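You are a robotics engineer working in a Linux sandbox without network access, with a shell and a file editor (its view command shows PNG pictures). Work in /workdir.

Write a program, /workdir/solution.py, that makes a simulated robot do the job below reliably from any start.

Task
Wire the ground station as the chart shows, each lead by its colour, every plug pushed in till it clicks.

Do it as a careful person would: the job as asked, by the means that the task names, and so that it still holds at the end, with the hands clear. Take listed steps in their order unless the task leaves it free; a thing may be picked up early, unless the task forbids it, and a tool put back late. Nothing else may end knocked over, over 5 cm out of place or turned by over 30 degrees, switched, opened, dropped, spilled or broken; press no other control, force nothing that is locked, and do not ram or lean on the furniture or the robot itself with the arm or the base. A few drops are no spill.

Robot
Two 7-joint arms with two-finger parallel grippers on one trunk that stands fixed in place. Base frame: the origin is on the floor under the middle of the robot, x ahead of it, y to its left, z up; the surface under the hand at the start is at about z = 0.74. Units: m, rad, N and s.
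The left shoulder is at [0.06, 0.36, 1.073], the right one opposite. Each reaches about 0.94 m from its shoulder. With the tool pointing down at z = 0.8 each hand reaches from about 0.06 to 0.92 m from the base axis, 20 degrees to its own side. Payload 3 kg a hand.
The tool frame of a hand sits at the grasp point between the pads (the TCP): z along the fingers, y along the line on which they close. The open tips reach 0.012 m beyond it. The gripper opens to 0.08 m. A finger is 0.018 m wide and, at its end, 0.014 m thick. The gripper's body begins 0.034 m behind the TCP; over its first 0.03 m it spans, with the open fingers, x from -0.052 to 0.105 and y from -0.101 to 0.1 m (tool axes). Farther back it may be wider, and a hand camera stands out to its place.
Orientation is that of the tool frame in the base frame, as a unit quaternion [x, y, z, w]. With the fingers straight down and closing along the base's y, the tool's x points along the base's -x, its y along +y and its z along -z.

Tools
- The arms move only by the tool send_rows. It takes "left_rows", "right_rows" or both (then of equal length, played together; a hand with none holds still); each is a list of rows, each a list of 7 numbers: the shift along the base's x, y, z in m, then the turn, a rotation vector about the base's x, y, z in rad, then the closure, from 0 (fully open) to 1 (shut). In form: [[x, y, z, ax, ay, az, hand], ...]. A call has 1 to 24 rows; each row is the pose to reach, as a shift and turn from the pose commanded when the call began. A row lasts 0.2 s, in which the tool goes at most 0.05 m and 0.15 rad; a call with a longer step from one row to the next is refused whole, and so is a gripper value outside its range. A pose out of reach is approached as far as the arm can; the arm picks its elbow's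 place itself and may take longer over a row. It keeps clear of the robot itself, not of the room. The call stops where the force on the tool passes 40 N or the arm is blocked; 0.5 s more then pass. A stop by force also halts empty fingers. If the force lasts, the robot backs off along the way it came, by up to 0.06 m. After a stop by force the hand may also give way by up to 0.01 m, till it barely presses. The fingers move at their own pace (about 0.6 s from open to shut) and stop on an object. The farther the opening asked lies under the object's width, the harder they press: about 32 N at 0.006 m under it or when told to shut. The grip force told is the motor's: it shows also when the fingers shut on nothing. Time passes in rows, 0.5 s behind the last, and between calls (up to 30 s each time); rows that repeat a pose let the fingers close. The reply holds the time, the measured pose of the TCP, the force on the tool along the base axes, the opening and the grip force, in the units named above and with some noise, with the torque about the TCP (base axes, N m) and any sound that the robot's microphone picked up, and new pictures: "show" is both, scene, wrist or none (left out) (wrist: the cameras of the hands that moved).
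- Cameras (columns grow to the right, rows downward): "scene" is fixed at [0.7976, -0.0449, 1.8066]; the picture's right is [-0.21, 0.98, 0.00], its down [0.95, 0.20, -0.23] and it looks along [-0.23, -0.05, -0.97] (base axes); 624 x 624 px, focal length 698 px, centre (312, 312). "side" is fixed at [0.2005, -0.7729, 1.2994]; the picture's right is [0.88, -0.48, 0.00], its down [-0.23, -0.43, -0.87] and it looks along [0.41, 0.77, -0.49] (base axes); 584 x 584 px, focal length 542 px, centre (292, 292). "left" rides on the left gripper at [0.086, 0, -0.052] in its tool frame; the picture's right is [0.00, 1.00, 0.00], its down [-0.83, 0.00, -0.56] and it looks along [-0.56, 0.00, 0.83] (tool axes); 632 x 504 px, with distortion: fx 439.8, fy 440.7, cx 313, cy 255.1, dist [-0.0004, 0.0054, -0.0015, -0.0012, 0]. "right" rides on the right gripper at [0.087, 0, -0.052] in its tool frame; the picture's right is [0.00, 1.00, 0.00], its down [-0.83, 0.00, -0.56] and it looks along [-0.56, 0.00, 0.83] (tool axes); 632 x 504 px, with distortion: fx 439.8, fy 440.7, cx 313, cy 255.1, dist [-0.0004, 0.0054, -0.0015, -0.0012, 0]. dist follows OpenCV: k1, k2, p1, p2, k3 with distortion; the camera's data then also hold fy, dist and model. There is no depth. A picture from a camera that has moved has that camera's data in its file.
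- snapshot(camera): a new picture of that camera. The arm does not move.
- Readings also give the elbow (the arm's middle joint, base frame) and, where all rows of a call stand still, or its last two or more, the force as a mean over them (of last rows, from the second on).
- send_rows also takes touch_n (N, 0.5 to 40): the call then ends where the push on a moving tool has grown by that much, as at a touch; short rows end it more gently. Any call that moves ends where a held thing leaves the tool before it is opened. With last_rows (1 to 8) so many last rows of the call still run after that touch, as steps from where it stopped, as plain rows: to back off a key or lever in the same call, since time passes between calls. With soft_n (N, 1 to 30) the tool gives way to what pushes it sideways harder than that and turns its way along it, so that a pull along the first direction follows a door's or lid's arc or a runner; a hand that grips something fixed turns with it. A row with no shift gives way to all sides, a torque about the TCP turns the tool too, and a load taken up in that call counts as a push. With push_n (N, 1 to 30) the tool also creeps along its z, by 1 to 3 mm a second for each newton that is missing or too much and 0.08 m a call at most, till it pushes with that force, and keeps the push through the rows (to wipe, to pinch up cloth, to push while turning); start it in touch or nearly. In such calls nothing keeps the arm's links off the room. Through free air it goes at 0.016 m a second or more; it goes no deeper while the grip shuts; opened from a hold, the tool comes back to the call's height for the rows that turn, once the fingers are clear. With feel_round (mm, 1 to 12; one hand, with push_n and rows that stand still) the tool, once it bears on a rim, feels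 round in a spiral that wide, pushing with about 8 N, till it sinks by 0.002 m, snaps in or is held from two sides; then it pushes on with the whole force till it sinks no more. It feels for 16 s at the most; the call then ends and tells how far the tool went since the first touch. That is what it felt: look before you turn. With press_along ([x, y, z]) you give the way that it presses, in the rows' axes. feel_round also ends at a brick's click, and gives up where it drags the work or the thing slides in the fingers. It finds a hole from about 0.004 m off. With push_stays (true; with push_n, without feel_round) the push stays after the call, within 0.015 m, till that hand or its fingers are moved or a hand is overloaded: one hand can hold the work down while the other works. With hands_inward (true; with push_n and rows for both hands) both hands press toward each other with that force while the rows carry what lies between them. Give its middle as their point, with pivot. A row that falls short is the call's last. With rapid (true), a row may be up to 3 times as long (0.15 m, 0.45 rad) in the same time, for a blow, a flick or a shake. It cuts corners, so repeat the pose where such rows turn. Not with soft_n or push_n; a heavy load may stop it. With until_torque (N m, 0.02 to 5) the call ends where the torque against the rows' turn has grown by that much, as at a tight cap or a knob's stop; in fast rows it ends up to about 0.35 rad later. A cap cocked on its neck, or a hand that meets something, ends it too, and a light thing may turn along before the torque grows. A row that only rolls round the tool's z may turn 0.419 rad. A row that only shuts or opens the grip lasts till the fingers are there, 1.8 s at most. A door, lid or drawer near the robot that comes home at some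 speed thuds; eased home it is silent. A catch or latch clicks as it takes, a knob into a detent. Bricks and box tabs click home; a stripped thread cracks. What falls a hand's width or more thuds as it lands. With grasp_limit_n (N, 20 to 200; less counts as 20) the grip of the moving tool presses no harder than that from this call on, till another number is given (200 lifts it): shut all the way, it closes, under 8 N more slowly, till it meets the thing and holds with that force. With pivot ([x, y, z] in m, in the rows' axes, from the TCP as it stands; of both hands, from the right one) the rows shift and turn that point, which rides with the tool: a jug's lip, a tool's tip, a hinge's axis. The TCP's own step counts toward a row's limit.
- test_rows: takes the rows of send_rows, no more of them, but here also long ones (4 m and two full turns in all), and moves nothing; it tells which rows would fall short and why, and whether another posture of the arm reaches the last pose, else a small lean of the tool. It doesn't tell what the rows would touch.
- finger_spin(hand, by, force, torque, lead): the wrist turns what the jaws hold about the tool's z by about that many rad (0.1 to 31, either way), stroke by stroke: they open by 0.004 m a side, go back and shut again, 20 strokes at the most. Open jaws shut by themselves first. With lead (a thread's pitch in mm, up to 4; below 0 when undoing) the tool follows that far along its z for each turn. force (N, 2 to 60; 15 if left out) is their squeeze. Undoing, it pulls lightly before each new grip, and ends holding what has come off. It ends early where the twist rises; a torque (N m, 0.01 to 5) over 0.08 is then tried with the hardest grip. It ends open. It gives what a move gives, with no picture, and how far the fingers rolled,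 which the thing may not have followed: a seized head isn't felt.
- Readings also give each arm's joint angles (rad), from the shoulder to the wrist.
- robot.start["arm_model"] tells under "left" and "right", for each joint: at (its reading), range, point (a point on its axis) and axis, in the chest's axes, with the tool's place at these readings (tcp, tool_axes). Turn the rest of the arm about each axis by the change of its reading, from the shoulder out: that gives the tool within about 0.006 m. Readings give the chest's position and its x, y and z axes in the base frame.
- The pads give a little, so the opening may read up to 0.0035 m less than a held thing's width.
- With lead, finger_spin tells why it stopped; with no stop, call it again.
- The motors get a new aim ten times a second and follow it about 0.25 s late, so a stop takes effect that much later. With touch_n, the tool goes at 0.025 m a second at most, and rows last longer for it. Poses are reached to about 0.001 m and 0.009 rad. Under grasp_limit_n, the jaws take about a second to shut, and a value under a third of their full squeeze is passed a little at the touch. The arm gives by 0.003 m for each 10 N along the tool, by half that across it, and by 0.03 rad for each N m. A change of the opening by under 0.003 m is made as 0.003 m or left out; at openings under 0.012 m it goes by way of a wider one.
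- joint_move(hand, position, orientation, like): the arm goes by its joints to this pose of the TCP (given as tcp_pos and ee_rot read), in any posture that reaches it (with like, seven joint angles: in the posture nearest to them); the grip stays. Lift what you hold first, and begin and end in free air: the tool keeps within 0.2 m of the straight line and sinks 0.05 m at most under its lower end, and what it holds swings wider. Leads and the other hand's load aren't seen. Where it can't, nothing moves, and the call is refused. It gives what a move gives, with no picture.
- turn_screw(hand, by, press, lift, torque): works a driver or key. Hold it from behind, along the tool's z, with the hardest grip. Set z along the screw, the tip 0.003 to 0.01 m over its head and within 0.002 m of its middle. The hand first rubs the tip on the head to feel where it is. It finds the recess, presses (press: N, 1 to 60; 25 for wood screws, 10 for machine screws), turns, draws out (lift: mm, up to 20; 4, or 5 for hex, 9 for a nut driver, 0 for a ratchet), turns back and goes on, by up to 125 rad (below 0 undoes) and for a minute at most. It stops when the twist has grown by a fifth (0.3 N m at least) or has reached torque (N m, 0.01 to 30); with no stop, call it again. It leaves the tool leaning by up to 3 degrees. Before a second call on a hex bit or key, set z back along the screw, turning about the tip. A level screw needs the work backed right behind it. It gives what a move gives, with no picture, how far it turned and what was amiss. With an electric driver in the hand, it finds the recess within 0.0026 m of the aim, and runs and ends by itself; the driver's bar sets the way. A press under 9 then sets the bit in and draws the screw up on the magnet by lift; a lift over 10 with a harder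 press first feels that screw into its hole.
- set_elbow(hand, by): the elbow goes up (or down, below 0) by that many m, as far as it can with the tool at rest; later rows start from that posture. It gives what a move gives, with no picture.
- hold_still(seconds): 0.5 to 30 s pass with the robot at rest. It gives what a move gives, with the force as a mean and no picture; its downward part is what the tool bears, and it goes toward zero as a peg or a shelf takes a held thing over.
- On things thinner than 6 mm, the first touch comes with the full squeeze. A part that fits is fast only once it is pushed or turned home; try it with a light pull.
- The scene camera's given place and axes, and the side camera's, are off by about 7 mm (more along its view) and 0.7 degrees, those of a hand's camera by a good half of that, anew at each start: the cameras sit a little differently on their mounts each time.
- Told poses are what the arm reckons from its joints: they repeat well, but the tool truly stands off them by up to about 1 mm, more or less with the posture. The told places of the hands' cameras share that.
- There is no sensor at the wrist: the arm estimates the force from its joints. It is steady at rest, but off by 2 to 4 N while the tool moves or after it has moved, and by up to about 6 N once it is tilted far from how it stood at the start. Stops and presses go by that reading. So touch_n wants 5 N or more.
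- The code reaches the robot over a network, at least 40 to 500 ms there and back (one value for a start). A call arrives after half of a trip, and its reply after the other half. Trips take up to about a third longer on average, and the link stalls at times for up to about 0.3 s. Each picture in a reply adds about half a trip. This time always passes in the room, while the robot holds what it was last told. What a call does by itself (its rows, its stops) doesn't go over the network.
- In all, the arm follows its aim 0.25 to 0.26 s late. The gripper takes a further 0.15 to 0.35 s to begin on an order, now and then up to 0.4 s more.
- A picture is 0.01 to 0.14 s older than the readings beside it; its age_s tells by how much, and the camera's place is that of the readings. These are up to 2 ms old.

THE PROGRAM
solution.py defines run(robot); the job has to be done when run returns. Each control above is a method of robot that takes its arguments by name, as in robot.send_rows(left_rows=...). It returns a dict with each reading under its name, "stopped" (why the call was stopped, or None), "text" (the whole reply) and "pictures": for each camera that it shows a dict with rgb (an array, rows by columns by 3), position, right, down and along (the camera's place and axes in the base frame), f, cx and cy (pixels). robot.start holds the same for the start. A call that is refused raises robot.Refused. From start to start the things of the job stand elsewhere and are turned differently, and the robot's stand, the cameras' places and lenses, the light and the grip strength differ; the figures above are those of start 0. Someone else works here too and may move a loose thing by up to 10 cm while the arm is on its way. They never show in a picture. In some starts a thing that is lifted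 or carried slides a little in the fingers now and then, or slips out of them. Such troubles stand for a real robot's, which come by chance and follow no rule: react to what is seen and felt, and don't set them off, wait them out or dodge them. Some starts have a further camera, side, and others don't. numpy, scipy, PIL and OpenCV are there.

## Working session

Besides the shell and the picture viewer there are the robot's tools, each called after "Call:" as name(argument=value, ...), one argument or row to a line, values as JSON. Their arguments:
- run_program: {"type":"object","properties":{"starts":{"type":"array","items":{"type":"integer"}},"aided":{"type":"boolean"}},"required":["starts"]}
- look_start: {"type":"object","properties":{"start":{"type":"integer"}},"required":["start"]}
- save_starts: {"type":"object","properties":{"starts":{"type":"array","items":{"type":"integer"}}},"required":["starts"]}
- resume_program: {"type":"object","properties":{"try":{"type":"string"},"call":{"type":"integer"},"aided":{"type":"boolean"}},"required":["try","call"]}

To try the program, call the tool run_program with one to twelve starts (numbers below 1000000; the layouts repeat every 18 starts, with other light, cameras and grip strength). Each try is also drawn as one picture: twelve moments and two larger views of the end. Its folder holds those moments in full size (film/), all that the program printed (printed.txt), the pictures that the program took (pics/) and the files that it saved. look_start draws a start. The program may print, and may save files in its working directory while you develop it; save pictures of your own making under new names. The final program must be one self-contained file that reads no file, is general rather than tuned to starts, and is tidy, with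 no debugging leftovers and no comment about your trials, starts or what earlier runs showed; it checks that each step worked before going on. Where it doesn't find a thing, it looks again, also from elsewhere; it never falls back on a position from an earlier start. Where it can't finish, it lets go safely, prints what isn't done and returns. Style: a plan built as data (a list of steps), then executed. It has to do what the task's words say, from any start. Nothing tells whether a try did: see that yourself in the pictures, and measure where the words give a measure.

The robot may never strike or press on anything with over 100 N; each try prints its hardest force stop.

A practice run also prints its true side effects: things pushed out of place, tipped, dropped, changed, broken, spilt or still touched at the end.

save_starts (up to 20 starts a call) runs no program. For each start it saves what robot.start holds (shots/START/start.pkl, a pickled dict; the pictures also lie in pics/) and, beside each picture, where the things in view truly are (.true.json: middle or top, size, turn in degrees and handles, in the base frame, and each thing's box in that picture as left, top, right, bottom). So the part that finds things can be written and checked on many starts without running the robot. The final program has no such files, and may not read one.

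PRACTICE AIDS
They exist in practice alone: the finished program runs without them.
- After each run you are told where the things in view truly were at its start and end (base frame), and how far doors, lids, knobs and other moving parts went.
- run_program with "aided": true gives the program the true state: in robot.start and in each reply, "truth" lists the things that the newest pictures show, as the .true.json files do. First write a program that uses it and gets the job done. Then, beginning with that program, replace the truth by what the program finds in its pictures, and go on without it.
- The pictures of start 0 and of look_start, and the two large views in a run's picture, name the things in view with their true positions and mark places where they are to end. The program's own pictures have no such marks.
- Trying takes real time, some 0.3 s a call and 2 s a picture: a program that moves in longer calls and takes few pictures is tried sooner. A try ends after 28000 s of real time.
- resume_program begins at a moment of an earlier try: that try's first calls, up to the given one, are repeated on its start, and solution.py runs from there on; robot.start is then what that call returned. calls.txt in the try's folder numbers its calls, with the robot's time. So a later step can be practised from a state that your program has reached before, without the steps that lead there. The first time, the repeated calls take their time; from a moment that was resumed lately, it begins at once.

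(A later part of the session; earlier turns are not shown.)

Call:
run_program(
  starts=[1,2,3,4,7,9,10,13,15,17],
  aided=true,
)

```text
start 1: the program ran to its end; ended at 18 s after 8 calls; force stops 0; side effects: none; picture: runs/005_start1/film.png
truly, at the start (base frame, m): yellow lead middle [0.461, 0.284, 0.743]; yellow plug middle [0.605, 0.278, 0.746], turned -110.0 degrees; yellow plug middle [0.562, 0.198, 0.746], turned -106.0 degrees; green lead middle [0.482, -0.21, 0.743]; green plug middle [0.615, -0.179, 0.746], turned -96.0 degrees; green plug middle [0.606, -0.269, 0.746], turned -96.0 degrees; white lead middle [0.396, -0.023, 0.744]; white plug middle [0.532, -0.002, 0.747], turned -99.0 degrees; white plug middle [0.519, -0.087, 0.746], turned -104.0 degrees; red lead middle [0.436, 0.339, 0.744]; red plug middle [0.553, 0.408, 0.746], turned -78.0 degrees; red plug middle [0.572, 0.32, 0.747], turned -78.0 degrees; blue lead middle [0.476, -0.034, 0.743]; blue plug middle [0.59, 0.041, 0.746], turned -76.0 degrees; blue plug middle [0.612, -0.047, 0.746], turned -76.0 degrees; wiring chart middle [0.904, 0.11, 0.873], turned -86.0 degrees
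truly, at the end (base frame, m): yellow lead middle [0.461, 0.284, 0.743]; yellow plug middle [0.605, 0.278, 0.746], turned -110.0 degrees; yellow plug middle [0.562, 0.198, 0.746], turned -106.0 degrees; green lead middle [0.482, -0.21, 0.743]; green plug middle [0.615, -0.179, 0.746], turned -96.0 degrees; green plug middle [0.606, -0.269, 0.746], turned -96.0 degrees; white lead middle [0.396, -0.023, 0.744]; white plug middle [0.532, -0.002, 0.747], turned -99.0 degrees; white plug middle [0.519, -0.087, 0.746], turned -104.0 degrees; red lead middle [0.436, 0.339, 0.744]; red plug middle [0.553, 0.408, 0.746], turned -78.0 degrees; red plug middle [0.572, 0.32, 0.747], turned -78.0 degrees; blue lead middle [0.476, -0.034, 0.743]; blue plug middle [0.59, 0.041, 0.746], turned -76.0 degrees; blue plug middle [0.612, -0.047, 0.746], turned -76.0 degrees; wiring chart middle [0.904, 0.11, 0.873], turned -86.0 degrees
[1 1.9] Frame(origin=array([0.6355, 0.109 , 0.74  ]), yaw=np.float64(0.0))
[2 4.0] None [array([-0.7, -0.4,  0.8]), array([-0.8,  0.1, -0.7])] [[0.059, -0.358, 0.033, 2.325, 0.042, 1.555, 0.079], [0.375, -0.148, 0.159, 2.128, 0.213, 1.497, 0.475]]
[3 6.7] None [array([ 0.1, -0.4,  0.1]), array([-0.4, -0. , -0.5])] [[-0.003, -0.405, 0.218, 2.737, -0.093, 0.293, 0.304], [0.269, -0.119, 0.354, 2.389, -0.564, 0.501, 1.077]]
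[4 8.8] None [array([-0.4,  0.1, -0.2]), array([ 0.1, -0. , -0.2])] [[0.375, 0.03, -0.145, 2.627, 0.428, 0.197, -0.668], [0.19, 0.236, 0.353, 2.36, -0.347, 0.264, 0.353]]
[5 11.4] None [array([-0.2, -0.6, -0.1]), array([-0. ,  0.4, -0.1])] [[0.463, 0.031, -0.311, 2.585, -0.595, 0.321, 1.192], [0.518, 0.237, 0.079, 2.251, -0.553, 0.578, 1.539]]
[6 13.5] None [array([ 0.2, -0.1,  0.1]), array([-0.1, -0.5, -0.3])] [[0.248, 0.171, -0.14, 2.491, 0.009, 0.305, 0.106], [0.272, 0.323, 0.211, 2.241, -0.337, 0.45, 0.761]]
[7 15.4] None [array([ 0.1, -0.5, -0.2]), array([-0.6, -0.2, -0.5])] [[0.445, 0.208, -0.108, 2.428, -0.115, 0.344, 0.449], [0.183, 0.243, 0.202, 2.374, -0.302, 0.386, 0.648]]
[8 17.6] None [array([ 0.3, -0.1,  0.6]), array([-0.7, -0. , -0.5])] [[0.14, 0.143, -0.147, 2.532, 0.068, 0.291, -0.066], [0.463, 0.461, 0.218, 2.009, -0.379, 0.574, 0.962]]

start 2: the program ran to its end; ended at 15 s after 8 calls; force stops 0; side effects: none; picture: runs/005_start2/film.png
truly, at the start (base frame, m): yellow lead middle [0.352, 0.229, 0.743]; yellow plug middle [0.492, 0.191, 0.746], turned -125.0 degrees; yellow plug middle [0.419, 0.108, 0.747], turned -129.0 degrees; green lead middle [0.335, -0.267, 0.743]; green plug middle [0.433, -0.172, 0.746], turned -65.0 degrees; green plug middle [0.471, -0.254, 0.746], turned -65.0 degrees; white lead middle [0.429, -0.119, 0.745]; white plug middle [0.561, -0.083, 0.746], turned -95.0 degrees; white plug middle [0.553, -0.173, 0.746], turned -95.0 degrees; red lead middle [0.409, 0.359, 0.743]; red plug middle [0.542, 0.327, 0.746], turned -123.0 degrees; red plug middle [0.493, 0.251, 0.746], turned -123.0 degrees; blue lead middle [0.424, 0.096, 0.743]; blue plug middle [0.56, 0.088, 0.746], turned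 -114.0 degrees; blue plug middle [0.525, 0.005, 0.746], turned -113.0 degrees; wiring chart middle [0.828, 0.027, 0.873], turned -84.0 degrees
truly, at the end (base frame, m): yellow lead middle [0.352, 0.229, 0.743]; yellow plug middle [0.492, 0.191, 0.746], turned -125.0 degrees; yellow plug middle [0.419, 0.108, 0.747], turned -129.0 degrees; green lead middle [0.335, -0.267, 0.743]; green plug middle [0.433, -0.172, 0.746], turned -65.0 degrees; green plug middle [0.471, -0.254, 0.746], turned -65.0 degrees; white lead middle [0.429, -0.119, 0.745]; white plug middle [0.561, -0.083, 0.746], turned -95.0 degrees; white plug middle [0.553, -0.173, 0.746], turned -95.0 degrees; red lead middle [0.409, 0.359, 0.743]; red plug middle [0.542, 0.327, 0.746], turned -123.0 degrees; red plug middle [0.493, 0.251, 0.746], turned -123.0 degrees; blue lead middle [0.424, 0.096, 0.743]; blue plug middle [0.56, 0.088, 0.746], turned -114.0 degrees; blue plug middle [0.525, 0.005, 0.746], turned -113.0 degrees; wiring chart middle [0.828, 0.027, 0.873], turned -84.0 degrees
[1 1.2] Frame(origin=array([0.5911, 0.0061, 0.74  ]), yaw=np.float64(0.0))
[2 3.1] None [array([ 0.5, -0.4,  0.4]), array([-0.3, -0.1,  0.2])] [[0.293, -0.422, 0.058, 2.388, 0.147, 1.538, 0.305], [0.26, -0.412, 0.11, 2.375, 0.175, 1.538, 0.316]]
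[3 5.5] None [array([ 0.2, -0.1, -0.1]), array([ 0.1,  0. , -0.1])] [[0.11, -0.452, 0.368, 2.74, -0.209, 0.363, 0.663], [0.077, -0.442, 0.431, 2.719, -0.19, 0.372, 0.677]]
[4 7.4] None [array([ 0.1,  0.8, -0.3]), array([0.1, 0.2, 0.2])] [[0.377, 0.002, 0.059, 2.688, 0.112, 0.138, -0.164], [0.286, 0.014, 0.169, 2.67, 0.082, 0.145, -0.117]]
[5 9.8] None [array([0.4, 0.6, 0.4]), array([-0.4,  0.5, -0.1])] [[0.358, 0.003, 0.049, 2.588, -0.63, 0.421, 1.461], [0.318, 0.019, 0.12, 2.569, -0.632, 0.438, 1.485]]
[6 11.7] None [array([0.5, 0. , 0.2]), array([0.1, 0.3, 0.3])] [[0.216, 0.122, 0.091, 2.555, -0.202, 0.302, 0.497], [0.168, 0.134, 0.162, 2.538, -0.237, 0.316, 0.55]]
[7 13.3] None [array([-0.2,  0.3, -0.1]), array([-0.4,  0.1,  0.2])] [[0.401, 0.218, 0.134, 2.402, -0.309, 0.387, 0.81], [0.082, 0.072, 0.133, 2.634, -0.182, 0.269, 0.386]]
[8 15.3] None [array([-0.1,  0.3, -0.2]), array([-0.6,  0.7, -0.2])] [[0.138, 0.065, 0.058, 2.644, -0.131, 0.262, 0.321], [0.353, 0.237, 0.202, 2.374, -0.358, 0.408, 0.867]]

start 3: the program ran to its end; ended at 15 s after 8 calls; force stops 0; side effects: none; picture: runs/005_start3/film.png
truly, at the start (base frame, m): yellow lead middle [0.47, 0.215, 0.743]; yellow plug middle [0.604, 0.18, 0.746], turned -123.0 degrees; yellow plug middle [0.554, 0.105, 0.746], turned -123.0 degrees; green lead middle [0.555, -0.385, 0.743]; green plug middle [0.629, -0.271, 0.746], turned -52.0 degrees; green plug middle [0.685, -0.342, 0.746], turned -52.0 degrees; white lead middle [0.549, -0.158, 0.743]; white plug middle [0.681, -0.115, 0.746], turned -91.0 degrees; white plug middle [0.679, -0.205, 0.746], turned -91.0 degrees; red lead middle [0.536, 0.359, 0.743]; red plug middle [0.673, 0.369, 0.746], turned -105.0 degrees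; red plug middle [0.649, 0.282, 0.746], turned -105.0 degrees; blue lead middle [0.542, -0.019, 0.743]; blue plug middle [0.668, 0.035, 0.746], turned -86.0 degrees; blue plug middle [0.674, -0.055, 0.746], turned -86.0 degrees
truly, at the end (base frame, m): yellow lead middle [0.47, 0.215, 0.743]; yellow plug middle [0.604, 0.18, 0.746], turned -123.0 degrees; yellow plug middle [0.554, 0.105, 0.746], turned -123.0 degrees; green lead middle [0.555, -0.385, 0.743]; green plug middle [0.629, -0.271, 0.746], turned -52.0 degrees; green plug middle [0.685, -0.342, 0.746], turned -52.0 degrees; white lead middle [0.549, -0.158, 0.743]; white plug middle [0.681, -0.115, 0.746], turned -91.0 degrees; white plug middle [0.679, -0.205, 0.746], turned -91.0 degrees; red lead middle [0.536, 0.359, 0.743]; red plug middle [0.673, 0.369, 0.746], turned -105.0 degrees; red plug middle [0.649, 0.282, 0.746], turned -105.0 degrees; blue lead middle [0.542, -0.019, 0.743]; blue plug middle [0.668, 0.035, 0.746], turned -86.0 degrees; blue plug middle [0.674, -0.055, 0.746], turned -86.0 degrees; wiring chart middle [1.004, 0.064, 0.873], turned -90.0 degrees
[1 1.4] Frame(origin=array([0.7431, 0.0082, 0.74  ]), yaw=np.float64(-0.014299387799149417))
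[2 3.1] None [array([ 0.5,  0.4, -0.4]), array([-0.2, -0.6, -0.5])] [[0.136, 0.028, 0.119, 1.916, 0.082, 1.569, 0.222], [0.143, 0.03, 0.147, 1.916, 0.11, 1.567, 0.286]]
[3 5.6] None [array([0.6, 0.2, 0.1]), array([-0.7, -0.2,  0. ])] [[0.148, 0.003, 0.171, 2.293, -0.431, 0.379, 0.67], [0.161, 0.009, 0.201, 2.278, -0.483, 0.41, 0.777]]
[4 7.4] None [array([ 0.3,  0.2, -0.2]), array([-0.3,  0.3, -0.3])] [[-0.005, 0.344, 0.307, 2.196, -0.084, 0.312, -0.159], [0.009, 0.351, 0.321, 2.194, -0.178, 0.305, -0.019]]
[5 9.9] None [array([0.1, 0.3, 0.4]), array([ 0. ,  0.4, -0.5])] [[0.496, 0.34, -0.183, 2.136, -0.372, 0.473, 1.119], [0.475, 0.346, -0.124, 2.115, -0.412, 0.51, 1.21]]
[6 11.7] None [array([0.6, 0.1, 0.3]), array([-0.1, -0.3,  0.3])] [[0.171, 0.452, 0.072, 2.025, -0.138, 0.503, 0.332], [0.166, 0.45, 0.108, 2.032, -0.188, 0.499, 0.433]]
[7 13.3] None [array([ 0.2, -0.1,  0.2]), array([-0.2, -0.2,  0.2])] [[0.361, 0.522, 0.07, 1.902, -0.188, 0.569, 0.555], [0.077, 0.394, 0.101, 2.128, -0.166, 0.454, 0.326]]
[8 15.3] None [array([0.1, 0.7, 0.2]), array([-0.5,  0.7, -0.2])] [[0.08, 0.403, 0.066, 2.11, -0.101, 0.461, 0.211], [0.363, 0.539, 0.101, 1.874, -0.239, 0.586, 0.649]]

start 4: the program ran to its end; ended at 17 s after 8 calls; force stops 0; side effects: none; picture: runs/005_start4/film.png
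truly, at the start (base frame, m): yellow lead middle [0.385, 0.31, 0.743]; yellow plug middle [0.522, 0.287, 0.746], turned -118.0 degrees; yellow plug middle [0.479, 0.208, 0.746], turned -118.0 degrees; green lead middle [0.396, -0.172, 0.743]; green plug middle [0.526, -0.13, 0.746], turned -91.0 degrees; green plug middle [0.524, -0.22, 0.746], turned -91.0 degrees; white lead middle [0.331, 0.021, 0.743]; white plug middle [0.465, 0.013, 0.746], turned -106.0 degrees; white plug middle [0.442, -0.063, 0.746], turned -114.0 degrees; red lead middle [0.482, 0.439, 0.743]; red plug middle [0.58, 0.535, 0.746], turned -65.0 degrees; red plug middle [0.618, 0.454, 0.746], turned -65.0 degrees; blue lead middle [0.424, 0.1, 0.743]; blue plug middle [0.551, 0.152, 0.746], turned -86.0 degrees; blue plug middle [0.555, 0.062, 0.746], turned -93.0 degrees
truly, at the end (base frame, m): yellow lead middle [0.385, 0.31, 0.743]; yellow plug middle [0.522, 0.287, 0.746], turned -118.0 degrees; yellow plug middle [0.479, 0.208, 0.746], turned -118.0 degrees; green lead middle [0.396, -0.172, 0.743]; green plug middle [0.526, -0.13, 0.746], turned -91.0 degrees; green plug middle [0.524, -0.22, 0.746], turned -91.0 degrees; white lead middle [0.331, 0.021, 0.743]; white plug middle [0.465, 0.013, 0.746], turned -106.0 degrees; white plug middle [0.442, -0.063, 0.746], turned -114.0 degrees; red lead middle [0.482, 0.439, 0.743]; red plug middle [0.58, 0.535, 0.746], turned -65.0 degrees; red plug middle [0.618, 0.454, 0.746], turned -65.0 degrees; blue lead middle [0.424, 0.1, 0.743]; blue plug middle [0.551, 0.152, 0.746], turned -86.0 degrees; blue plug middle [0.555, 0.062, 0.746], turned -93.0 degrees; wiring chart middle [0.857, 0.045, 0.873], turned -89.0 degrees
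[1 1.9] Frame(origin=array([0.5925, 0.1072, 0.74  ]), yaw=np.float64(-0.0075))
[2 4.1] None [array([ 0.3, -0.3,  0.3]), array([-0.4,  0.2, -0.3])] [[0.059, -0.489, 0.044, 2.438, 0.051, 1.571, 0.077], [0.508, -0.262, 0.079, 2.246, 0.225, 1.482, 0.527]]
[3 6.7] None [array([ 0.1, -0.1, -0.1]), array([ 0.4,  0.1, -0.3])] [[0.026, -0.555, 0.232, 2.854, -0.007, 0.323, 0.257], [0.309, -0.227, 0.368, 2.496, -0.529, 0.506, 1.119]]
[4 8.7] None [array([ 0. ,  0.1, -0.4]), array([ 0. ,  0.1, -0.2])] [[0.515, -0.072, -0.269, 2.758, 0.375, 0.162, -0.614], [0.297, 0.141, 0.288, 2.491, -0.333, 0.211, 0.412]]
[5 11.3] None [array([-0. ,  0.1,  0.4]), array([ 0.2,  0.7, -0.1])] [[0.072, -0.072, 0.089, 2.709, -0.646, 0.305, 1.244], [0.539, 0.152, 0.101, 2.372, -0.586, 0.559, 1.627]]
[6 13.3] None [array([-0.5, -0.4, -0.1]), array([0.1, 0.4, 0.1])] [[0.045, 0.079, 0.061, 2.625, -0.086, 0.265, 0.178], [0.325, 0.234, 0.192, 2.377, -0.332, 0.405, 0.813]]
[7 15.1] None [array([ 0.2, -0.5,  0.2]), array([-0.1, -0.1,  0.1])] [[0.229, 0.122, 0.12, 2.553, -0.243, 0.312, 0.565], [0.241, 0.148, 0.175, 2.512, -0.29, 0.34, 0.688]]
[8 17.2] None [array([-0. ,  0.5, -0.1]), array([ 0.5,  0.9, -0.3])] [[-0.033, 0.051, 0.016, 2.667, 0.01, 0.25, -0.035], [0.501, 0.384, 0.215, 2.135, -0.384, 0.532, 1.028]]

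start 7: the program ran to its end; ended at 18 s after 8 calls; force stops 0; side effects: none; picture: runs/005_start7/film.png
truly, at the start (base frame, m): yellow lead middle [0.387, 0.191, 0.743]; yellow plug middle [0.496, 0.277, 0.746], turned -70.0 degrees; yellow plug middle [0.526, 0.193, 0.746], turned -70.0 degrees; green lead middle [0.433, -0.196, 0.744]; green plug middle [0.524, -0.101, 0.747], turned -68.0 degrees; green plug middle [0.577, -0.186, 0.746], turned -70.0 degrees; white lead middle [0.419, -0.089, 0.743]; white plug middle [0.553, -0.053, 0.746], turned -94.0 degrees; white plug middle [0.547, -0.145, 0.746], turned -94.0 degrees; red lead middle [0.446, 0.394, 0.743]; red plug middle [0.581, 0.414, 0.746], turned -101.0 degrees; red plug middle [0.565, 0.326, 0.746], turned -101.0 degrees; blue lead middle [0.457, 0.112, 0.743]; blue plug middle [0.602, 0.133, 0.746], turned -121.0 degrees; blue plug middle [0.556, 0.056, 0.746], turned -121.0 degrees
truly, at the end (base frame, m): yellow lead middle [0.387, 0.191, 0.743]; yellow plug middle [0.496, 0.277, 0.746], turned -70.0 degrees; yellow plug middle [0.526, 0.193, 0.746], turned -70.0 degrees; green lead middle [0.433, -0.196, 0.744]; green plug middle [0.524, -0.101, 0.747], turned -68.0 degrees; green plug middle [0.577, -0.186, 0.746], turned -70.0 degrees; white lead middle [0.419, -0.089, 0.743]; white plug middle [0.553, -0.053, 0.746], turned -94.0 degrees; white plug middle [0.547, -0.145, 0.746], turned -94.0 degrees; red lead middle [0.446, 0.394, 0.743]; red plug middle [0.581, 0.414, 0.746], turned -101.0 degrees; red plug middle [0.565, 0.326, 0.746], turned -101.0 degrees; blue lead middle [0.457, 0.112, 0.743]; blue plug middle [0.602, 0.133, 0.746], turned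 -121.0 degrees; blue plug middle [0.556, 0.056, 0.746], turned -121.0 degrees; wiring chart middle [0.901, 0.131, 0.873], turned -94.0 degrees
[1 1.7] Frame(origin=array([0.641 , 0.0662, 0.74  ]), yaw=np.float64(0.0075))
[2 3.6] None [array([-0.5, -0.4,  0. ]), array([ 0.6, -0. , -0.1])] [[0.08, -0.326, 0.103, 2.297, 0.099, 1.546, 0.161], [0.239, -0.188, 0.206, 2.162, 0.19, 1.52, 0.379]]
[3 6.2] None [array([ 0.6, -0.2, -0.3]), array([-0.1, -0.4,  0. ])] [[-0.03, -0.365, 0.335, 2.688, -0.147, 0.302, 0.456], [0.093, -0.188, 0.442, 2.477, -0.449, 0.417, 0.908]]
[4 8.3] None [array([ 0.1,  0.2, -0.2]), array([-0.1, -0.2, -0.2])] [[0.23, 0.061, 0.07, 2.597, 0.29, 0.176, -0.457], [0.072, 0.197, 0.396, 2.428, -0.281, 0.223, 0.215]]
[5 11.2] None [array([ 0.3, -0.3,  0.2]), array([-0.3,  0.2, -0.2])] [[0.44, 0.066, -0.188, 2.525, -0.588, 0.375, 1.283], [0.417, 0.192, 0.093, 2.325, -0.586, 0.52, 1.485]]
[6 13.3] None [array([-0.1,  0.1, -0.2]), array([-0.1, -0.7,  0.3])] [[0.211, 0.192, -0.03, 2.454, -0.093, 0.328, 0.278], [0.171, 0.293, 0.23, 2.295, -0.319, 0.417, 0.667]]
[7 15.2] None [array([-0.3, -0.7,  0. ]), array([ 0.3, -0.3,  0.4])] [[0.408, 0.251, -0.002, 2.351, -0.192, 0.387, 0.59], [0.079, 0.223, 0.223, 2.405, -0.274, 0.363, 0.534]]
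[8 17.4] None [array([ 0.2, -0.2, -0.2]), array([-0.2,  0.1,  0.1])] [[0.11, 0.152, -0.04, 2.517, -0.028, 0.297, 0.106], [0.375, 0.41, 0.236, 2.096, -0.377, 0.527, 0.894]]

start 9: the program ran to its end; ended at 18 s after 8 calls; force stops 0; side effects: none; picture: runs/005_start9/film.png
truly, at the start (base frame, m): yellow lead middle [0.425, 0.167, 0.743]; yellow plug middle [0.505, 0.28, 0.746], turned -54.0 degrees; yellow plug middle [0.558, 0.207, 0.746], turned -54.0 degrees; green lead middle [0.4, -0.22, 0.743]; green plug middle [0.535, -0.241, 0.746], turned -118.0 degrees; green plug middle [0.493, -0.321, 0.746], turned -118.0 degrees; white lead middle [0.419, 0.001, 0.744]; white plug middle [0.549, 0.048, 0.746], turned -89.0 degrees; white plug middle [0.55, -0.043, 0.746], turned -89.0 degrees; red lead middle [0.502, 0.443, 0.743]; red plug middle [0.636, 0.416, 0.746], turned -120.0 degrees; red plug middle [0.591, 0.338, 0.746], turned -120.0 degrees; blue lead middle [0.416, 0.007, 0.743]; blue plug middle [0.529, 0.084, 0.746], turned -72.0 degrees; blue plug middle [0.553, -0.001, 0.746], turned -76.0 degrees; wiring chart middle [0.885, 0.175, 0.873], turned -90.0 degrees
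truly, at the end (base frame, m): yellow lead middle [0.425, 0.167, 0.743]; yellow plug middle [0.505, 0.28, 0.746], turned -54.0 degrees; yellow plug middle [0.558, 0.207, 0.746], turned -54.0 degrees; green lead middle [0.4, -0.22, 0.743]; green plug middle [0.535, -0.241, 0.746], turned -118.0 degrees; green plug middle [0.493, -0.321, 0.746], turned -118.0 degrees; white lead middle [0.419, 0.001, 0.744]; white plug middle [0.549, 0.048, 0.746], turned -89.0 degrees; white plug middle [0.55, -0.043, 0.746], turned -89.0 degrees; red lead middle [0.502, 0.443, 0.743]; red plug middle [0.636, 0.416, 0.746], turned -120.0 degrees; red plug middle [0.591, 0.338, 0.746], turned -120.0 degrees; blue lead middle [0.416, 0.007, 0.743]; blue plug middle [0.529, 0.084, 0.746], turned -72.0 degrees; blue plug middle [0.553, -0.001, 0.746], turned -76.0 degrees; wiring chart middle [0.885, 0.175, 0.873], turned -90.0 degrees
[1 1.9] Frame(origin=array([0.6438, 0.0562, 0.74  ]), yaw=np.float64(-0.0075))
[2 3.9] None [array([ 0.4, -0.3,  0.1]), array([-0.8, -0.1,  0.5])] [[0.079, -0.3, 0.115, 2.272, 0.103, 1.548, 0.154], [0.246, -0.206, 0.185, 2.18, 0.192, 1.517, 0.38]]
[3 6.6] None [array([-0. ,  0.3,  0.3]), array([ 0.1, -0.3, -0.3])] [[-0.026, -0.344, 0.34, 2.667, -0.155, 0.3, 0.45], [0.089, -0.199, 0.431, 2.485, -0.447, 0.417, 0.913]]
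[4 8.8] None [array([ 0.1,  0.1, -0.5]), array([-0.4, -0.1, -0.5])] [[0.197, 0.08, 0.112, 2.569, 0.265, 0.194, -0.442], [0.079, 0.187, 0.377, 2.44, -0.25, 0.222, 0.192]]
[5 11.5] None [array([0.2, 0.3, 0.1]), array([-0.1, -0.7, -0.3])] [[0.454, 0.082, -0.19, 2.506, -0.553, 0.374, 1.248], [0.419, 0.183, 0.077, 2.339, -0.578, 0.515, 1.48]]
[6 13.6] None [array([ 0.1,  0.7, -0.3]), array([-0. ,  0.1,  0.5])] [[0.209, 0.208, -0.016, 2.429, -0.093, 0.333, 0.272], [0.178, 0.284, 0.211, 2.306, -0.311, 0.412, 0.66]]
[7 15.6] None [array([-0.6, -0.1,  0.2]), array([-0.1,  0.3, -0.5])] [[0.41, 0.265, 0.007, 2.33, -0.192, 0.391, 0.581], [0.086, 0.215, 0.201, 2.419, -0.265, 0.354, 0.529]]
[8 17.9] None [array([-0.1,  0.5,  0.3]), array([-0.4,  0.1, -0.2])] [[0.11, 0.168, -0.026, 2.494, -0.033, 0.305, 0.11], [0.379, 0.401, 0.218, 2.112, -0.368, 0.52, 0.892]]

start 10: the program ran to its end; ended at 16 s after 8 calls; force stops 0; side effects: none; picture: runs/005_start10/film.png
truly, at the start (base frame, m): yellow lead middle [0.369, 0.057, 0.743]; yellow plug middle [0.507, 0.071, 0.746], turned -102.0 degrees; yellow plug middle [0.489, -0.006, 0.746], turned -98.0 degrees; green lead middle [0.352, -0.441, 0.743]; green plug middle [0.438, -0.337, 0.747], turned -57.0 degrees; green plug middle [0.483, -0.405, 0.746], turned -56.0 degrees; white lead middle [0.457, -0.351, 0.743]; white plug middle [0.55, -0.249, 0.746], turned -62.0 degrees; white plug middle [0.594, -0.328, 0.746], turned -62.0 degrees; red lead middle [0.362, 0.205, 0.743]; red plug middle [0.475, 0.282, 0.746], turned -75.0 degrees; red plug middle [0.499, 0.195, 0.746], turned -75.0 degrees; blue lead middle [0.449, -0.061, 0.743]; blue plug middle [0.586, -0.059, 0.746], turned -108.0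 degrees; blue plug middle [0.558, -0.144, 0.746], turned -109.0 degrees
truly, at the end (base frame, m): yellow lead middle [0.369, 0.057, 0.743]; yellow plug middle [0.507, 0.071, 0.746], turned -102.0 degrees; yellow plug middle [0.489, -0.006, 0.746], turned -98.0 degrees; green lead middle [0.352, -0.441, 0.743]; green plug middle [0.438, -0.337, 0.747], turned -57.0 degrees; green plug middle [0.483, -0.405, 0.746], turned -56.0 degrees; white lead middle [0.457, -0.351, 0.743]; white plug middle [0.55, -0.249, 0.746], turned -62.0 degrees; white plug middle [0.594, -0.328, 0.746], turned -62.0 degrees; red lead middle [0.362, 0.205, 0.743]; red plug middle [0.475, 0.282, 0.746], turned -75.0 degrees; red plug middle [0.499, 0.195, 0.746], turned -75.0 degrees; blue lead middle [0.449, -0.061, 0.743]; blue plug middle [0.586, -0.059, 0.746], turned -108.0 degrees; blue plug middle [0.558, -0.144, 0.746], turned -109.0 degrees; wiring chart middle [0.912, -0.078, 0.873], turned -90.0 degrees
[1 1.9] Frame(origin=array([ 0.6397, -0.0907,  0.74  ]), yaw=np.float64(-0.0007006122008505825))
[2 3.9] None [array([-0.2, -0.3,  0.2]), array([-0.4, -0.4, -0.4])] [[0.476, -0.161, 0.028, 2.138, 0.187, 1.506, 0.452], [0.024, -0.344, 0.098, 2.313, 0.077, 1.546, 0.091]]
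[3 6.4] None [array([-0.5,  0.5,  0. ]), array([-0.4, -0.3,  0.5])] [[0.354, -0.138, 0.23, 2.421, -0.571, 0.476, 1.049], [-0.037, -0.387, 0.293, 2.716, -0.066, 0.291, 0.323]]
[4 8.2] None [array([-0. ,  0.1,  0.1]), array([-0.2, -0.4,  0.3])] [[0.283, 0.209, 0.237, 2.393, -0.229, 0.234, 0.234], [0.258, 0.047, 0.0, 2.606, 0.382, 0.199, -0.597]]
[5 10.7] None [array([-0.1, -0.1, -0.6]), array([-0.2,  0.5,  0.1])] [[0.628, 0.22, -0.07, 2.286, -0.522, 0.536, 1.491], [0.414, 0.049, -0.218, 2.555, -0.583, 0.344, 1.22]]
[6 12.6] None [array([-0.1, -0.1, -0.1]), array([ 0.4, -0.1,  0.7])] [[0.363, 0.305, 0.093, 2.265, -0.248, 0.428, 0.667], [0.188, 0.182, -0.052, 2.468, -0.035, 0.319, 0.169]]
[7 14.2] None [array([-0.5, -0.2,  0.1]), array([ 0.3, -0.3, -0.2])] [[0.539, 0.433, 0.11, 2.047, -0.291, 0.543, 0.878], [0.089, 0.152, -0.066, 2.517, 0.028, 0.298, -0.002]]
[8 16.2] None [array([-0.4,  0.5,  0. ]), array([0.3, 0.1, 0. ])] [[0.283, 0.23, 0.075, 2.388, -0.215, 0.367, 0.548], [0.379, 0.227, -0.019, 2.391, -0.155, 0.363, 0.503]]

start 13: the program ran to its end; ended at 17 s after 8 calls; force stops 0; side effects: none; picture: runs/005_start13/film.png
truly, at the start (base frame, m): yellow lead middle [0.485, 0.022, 0.743]; yellow plug middle [0.619, 0.059, 0.746], turned -93.0 degrees; yellow plug middle [0.613, -0.031, 0.746], turned -93.0 degrees; green lead middle [0.412, -0.356, 0.743]; green plug middle [0.543, -0.319, 0.746], turned -94.0 degrees; green plug middle [0.538, -0.409, 0.746], turned -94.0 degrees; white lead middle [0.525, -0.145, 0.743]; white plug middle [0.66, -0.175, 0.746], turned -121.0 degrees; white plug middle [0.613, -0.252, 0.746], turned -122.0 degrees; red lead middle [0.506, 0.281, 0.743]; red plug middle [0.627, 0.344, 0.746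], turned -82.0 degrees; red plug middle [0.64, 0.255, 0.746], turned -82.0 degrees; blue lead middle [0.46, -0.037, 0.743]; blue plug middle [0.585, 0.02, 0.746], turned -82.0 degrees; blue plug middle [0.59, -0.055, 0.746], turned -84.0 degrees
truly, at the end (base frame, m): yellow lead middle [0.485, 0.022, 0.743]; yellow plug middle [0.619, 0.059, 0.746], turned -93.0 degrees; yellow plug middle [0.613, -0.031, 0.746], turned -93.0 degrees; green lead middle [0.412, -0.356, 0.743]; green plug middle [0.543, -0.319, 0.746], turned -94.0 degrees; green plug middle [0.538, -0.409, 0.746], turned -94.0 degrees; white lead middle [0.525, -0.145, 0.743]; white plug middle [0.66, -0.175, 0.746], turned -121.0 degrees; white plug middle [0.613, -0.252, 0.746], turned -122.0 degrees; red lead middle [0.506, 0.281, 0.743]; red plug middle [0.627, 0.344, 0.746], turned -82.0 degrees; red plug middle [0.64, 0.255, 0.746], turned -82.0 degrees; blue lead middle [0.46, -0.037, 0.743]; blue plug middle [0.585, 0.02, 0.746], turned -82.0 degrees; blue plug middle [0.59, -0.055, 0.746], turned -84.0 degrees; wiring chart middle [0.911, -0.076, 0.873], turned -92.0 degrees
[1 1.8] Frame(origin=array([ 0.6896, -0.0437,  0.74  ]), yaw=np.float64(0.0))
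[2 3.7] None [array([-0.1, -0. ,  0.1]), array([-0.2, -0. ,  0.1])] [[0.209, -0.087, 0.166, 2.053, 0.15, 1.532, 0.34], [0.119, -0.162, 0.091, 2.133, 0.091, 1.548, 0.19]]
[3 6.2] None [array([-0.4, -0.9, -0.1]), array([-0.1, -0.1,  0.5])] [[0.145, -0.084, 0.309, 2.375, -0.506, 0.424, 0.881], [0.024, -0.187, 0.269, 2.512, -0.326, 0.326, 0.588]]
[4 8.2] None [array([-0.4,  0.1, -0.8]), array([-0.5,  0.2, -0.4])] [[0.065, 0.271, 0.342, 2.316, -0.229, 0.262, 0.105], [0.068, 0.187, 0.22, 2.424, 0.12, 0.227, -0.326]]
[5 10.8] None [array([-0.8, -0.2, -0.2]), array([ 0.1, -0.2,  0.5])] [[0.476, 0.265, -0.038, 2.225, -0.501, 0.517, 1.354], [0.541, 0.192, -0.262, 2.36, -0.447, 0.403, 1.176]]
[6 12.8] None [array([-0.3,  0.1, -0.1]), array([0.5, 0.8, 0.7])] [[0.194, 0.368, 0.152, 2.173, -0.255, 0.452, 0.548], [0.216, 0.307, -0.01, 2.269, -0.075, 0.394, 0.271]]
[7 14.6] None [array([-0.8, -0.3, -0.3]), array([0.3, 0.1, 0. ])] [[0.389, 0.469, 0.155, 1.993, -0.304, 0.553, 0.771], [0.115, 0.267, -0.014, 2.339, -0.031, 0.361, 0.131]]
[8 16.7] None [array([ 0.1, -0.2, -0.3]), array([-0.3,  0.1,  0.2])] [[0.112, 0.304, 0.136, 2.276, -0.211, 0.403, 0.426], [0.412, 0.368, -0.002, 2.161, -0.155, 0.459, 0.546]]

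start 15: the program ran to its end; ended at 17 s after 8 calls; force stops 0; side effects: none; picture: runs/005_start15/film.png
truly, at the start (base frame, m): yellow lead middle [0.457, 0.208, 0.743]; yellow plug middle [0.594, 0.226, 0.746], turned -101.0 degrees; yellow plug middle [0.577, 0.138, 0.746], turned -101.0 degrees; green lead middle [0.381, -0.335, 0.743]; green plug middle [0.48, -0.241, 0.746], turned -66.0 degrees; green plug middle [0.517, -0.323, 0.746], turned -66.0 degrees; white lead middle [0.443, -0.025, 0.743]; white plug middle [0.58, 0.004, 0.746], turned -97.0 degrees; white plug middle [0.567, -0.085, 0.746], turned -97.0 degrees; red lead middle [0.579, 0.351, 0.743]; red plug middle [0.676, 0.432, 0.746], turned -59.0 degrees; red plug middle [0.722, 0.355, 0.746], turned -59.0 degrees; blue lead middle [0.43, 0.006, 0.743]; blue plug middle [0.559, 0.048, 0.746], turned -92.0 degrees; blue plug middle [0.56, -0.042, 0.746], turned -93.0 degrees
truly, at the end (base frame, m): yellow lead middle [0.457, 0.208, 0.743]; yellow plug middle [0.594, 0.226, 0.746], turned -101.0 degrees; yellow plug middle [0.577, 0.138, 0.746], turned -101.0 degrees; green lead middle [0.381, -0.335, 0.743]; green plug middle [0.48, -0.241, 0.746], turned -66.0 degrees; green plug middle [0.517, -0.323, 0.746], turned -66.0 degrees; white lead middle [0.443, -0.025, 0.743]; white plug middle [0.58, 0.004, 0.746], turned -97.0 degrees; white plug middle [0.567, -0.085, 0.746], turned -97.0 degrees; red lead middle [0.579, 0.351, 0.743]; red plug middle [0.676, 0.432, 0.746], turned -59.0 degrees; red plug middle [0.722, 0.355, 0.746], turned -59.0 degrees; blue lead middle [0.43, 0.006, 0.743]; blue plug middle [0.559, 0.048, 0.746], turned -92.0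 degrees; blue plug middle [0.56, -0.042, 0.746], turned -93.0 degrees; wiring chart middle [0.872, 0.074, 0.873], turned -93.0 degrees
[1 1.3] Frame(origin=array([0.64  , 0.0098, 0.74  ]), yaw=np.float64(0.0))
[2 3.2] None [array([-0.3,  0.1, -0.1]), array([-0.2,  0. ,  0.1])] [[0.22, -0.283, 0.084, 2.26, 0.134, 1.532, 0.265], [0.223, -0.264, 0.119, 2.238, 0.152, 1.531, 0.297]]
[3 5.8] None [array([-0.7,  0. ,  0. ]), array([ 0.4, -0.1,  0.3])] [[0.058, -0.304, 0.346, 2.616, -0.309, 0.339, 0.679], [0.058, -0.278, 0.382, 2.58, -0.335, 0.365, 0.735]]
[4 7.9] None [array([-0.1,  0.3,  0. ]), array([ 0.4,  0.3, -0.1])] [[0.194, 0.103, 0.187, 2.546, 0.096, 0.18, -0.204], [0.141, 0.124, 0.262, 2.52, -0.014, 0.185, -0.075]]
[5 10.5] None [array([ 0.4, -0.2,  0.3]), array([0.2, 0.5, 0.4])] [[0.499, 0.108, -0.129, 2.456, -0.565, 0.431, 1.361], [0.463, 0.127, -0.052, 2.426, -0.574, 0.457, 1.4]]
[6 12.6] None [array([ 0.1, -0.3,  0.1]), array([0.5, 0.2, 0.5])] [[0.255, 0.222, 0.028, 2.402, -0.161, 0.356, 0.426], [0.215, 0.237, 0.098, 2.375, -0.201, 0.375, 0.489]]
[7 14.4] None [array([-0.6,  0. ,  0.3]), array([ 0.2,  0.2, -0.4])] [[0.443, 0.304, 0.052, 2.262, -0.241, 0.435, 0.703], [0.122, 0.182, 0.086, 2.47, -0.152, 0.33, 0.344]]
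[8 16.6] None [array([-0. ,  0. ,  0.4]), array([-0.2,  0.4,  0. ])] [[0.162, 0.169, 0.012, 2.487, -0.11, 0.316, 0.274], [0.408, 0.33, 0.117, 2.224, -0.284, 0.454, 0.763]]

start 17: the program ran to its end; ended at 18 s after 8 calls; force stops 0; side effects: none; picture: runs/005_start17/film.png
truly, at the start (base frame, m): yellow lead middle [0.326, -0.012, 0.743]; yellow plug middle [0.414, 0.095, 0.746], turned -59.0 degrees; yellow plug middle [0.463, 0.019, 0.746], turned -62.0 degrees; green lead middle [0.332, -0.424, 0.743]; green plug middle [0.458, -0.373, 0.746], turned -87.0 degrees; green plug middle [0.462, -0.463, 0.746], turned -87.0 degrees; white lead middle [0.349, -0.225, 0.743]; white plug middle [0.494, -0.219, 0.746], turned -115.0 degrees; white plug middle [0.455, -0.3, 0.746], turned -115.0 degrees; red lead middle [0.385, 0.108, 0.743]; red plug middle [0.458, 0.224, 0.746], turned -51.0 degrees; red plug middle [0.514, 0.154, 0.746], turned -51.0 degrees; blue lead middle [0.292, -0.108, 0.743]; blue plug middle [0.429, -0.094, 0.746], turned -102.0 degrees; blue plug middle [0.407, -0.182, 0.746], turned -104.0 degrees
truly, at the end (base frame, m): yellow lead middle [0.326, -0.012, 0.743]; yellow plug middle [0.414, 0.095, 0.746], turned -59.0 degrees; yellow plug middle [0.463, 0.019, 0.746], turned -62.0 degrees; green lead middle [0.332, -0.424, 0.743]; green plug middle [0.458, -0.373, 0.746], turned -87.0 degrees; green plug middle [0.462, -0.463, 0.746], turned -87.0 degrees; white lead middle [0.349, -0.225, 0.743]; white plug middle [0.494, -0.219, 0.746], turned -115.0 degrees; white plug middle [0.455, -0.3, 0.746], turned -115.0 degrees; red lead middle [0.385, 0.108, 0.743]; red plug middle [0.458, 0.224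, 0.746], turned -51.0 degrees; red plug middle [0.514, 0.154, 0.746], turned -51.0 degrees; blue lead middle [0.292, -0.108, 0.743]; blue plug middle [0.429, -0.094, 0.746], turned -102.0 degrees; blue plug middle [0.407, -0.182, 0.746], turned -104.0 degrees; wiring chart middle [0.757, -0.046, 0.873], turned -89.0 degrees
[1 1.8] Frame(origin=array([ 0.5427, -0.0888,  0.74  ]), yaw=np.float64(-0.0075))
[2 4.4] None [array([-0.5, -0.1,  0.6]), array([-0. , -0. ,  0.2])] [[0.529, -0.421, 0.075, 2.391, 0.237, 1.496, 0.527], [0.112, -0.656, 0.058, 2.562, 0.096, 1.614, 0.145]]
[3 7.1] None [array([-0.1,  0.1,  0.4]), array([-0.3,  0. ,  0.1])] [[0.3, -0.407, 0.424, 2.658, -0.374, 0.485, 1.012], [0.089, -0.756, 0.302, 2.971, 0.061, 0.41, 0.319]]
[4 9.1] None [array([ 0.3, -0. , -0.2]), array([-0.2,  0.2, -0.2])] [[0.375, 0.019, 0.239, 2.656, -0.258, 0.161, 0.367], [0.489, -0.195, -0.192, 2.915, 0.188, 0.113, -0.372]]
[5 11.8] None [array([ 0.4, -0.3,  0.3]), array([-0.1, -0.6, -0.1])] [[0.435, 0.031, 0.223, 2.531, -0.6, 0.525, 1.656], [-0.367, -0.253, 0.688, 2.869, -0.272, 0.26, 1.073]]
[6 14.0] None [array([ 0. , -0.3,  0.2]), array([-0.2,  0.5,  0.1])] [[0.297, 0.122, 0.225, 2.546, -0.34, 0.34, 0.827], [-0.225, -0.038, 0.4, 2.78, -0.084, 0.227, 0.264]]
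[7 15.8] None [array([ 0. , -0.2,  0.2]), array([-0. ,  0.6, -0.3])] [[0.469, 0.272, 0.265, 2.313, -0.419, 0.468, 1.084], [-0.25, -0.077, 0.297, 2.834, 0.047, 0.206, 0.012]]
[8 17.9] None [array([-0.4, -0.1, -0.1]), array([-0.2, -0.2,  0.5])] [[0.23, 0.035, 0.187, 2.676, -0.274, 0.278, 0.668], [-0.119, 0.037, 0.538, 2.672, -0.328, 0.293, 0.735]]
```

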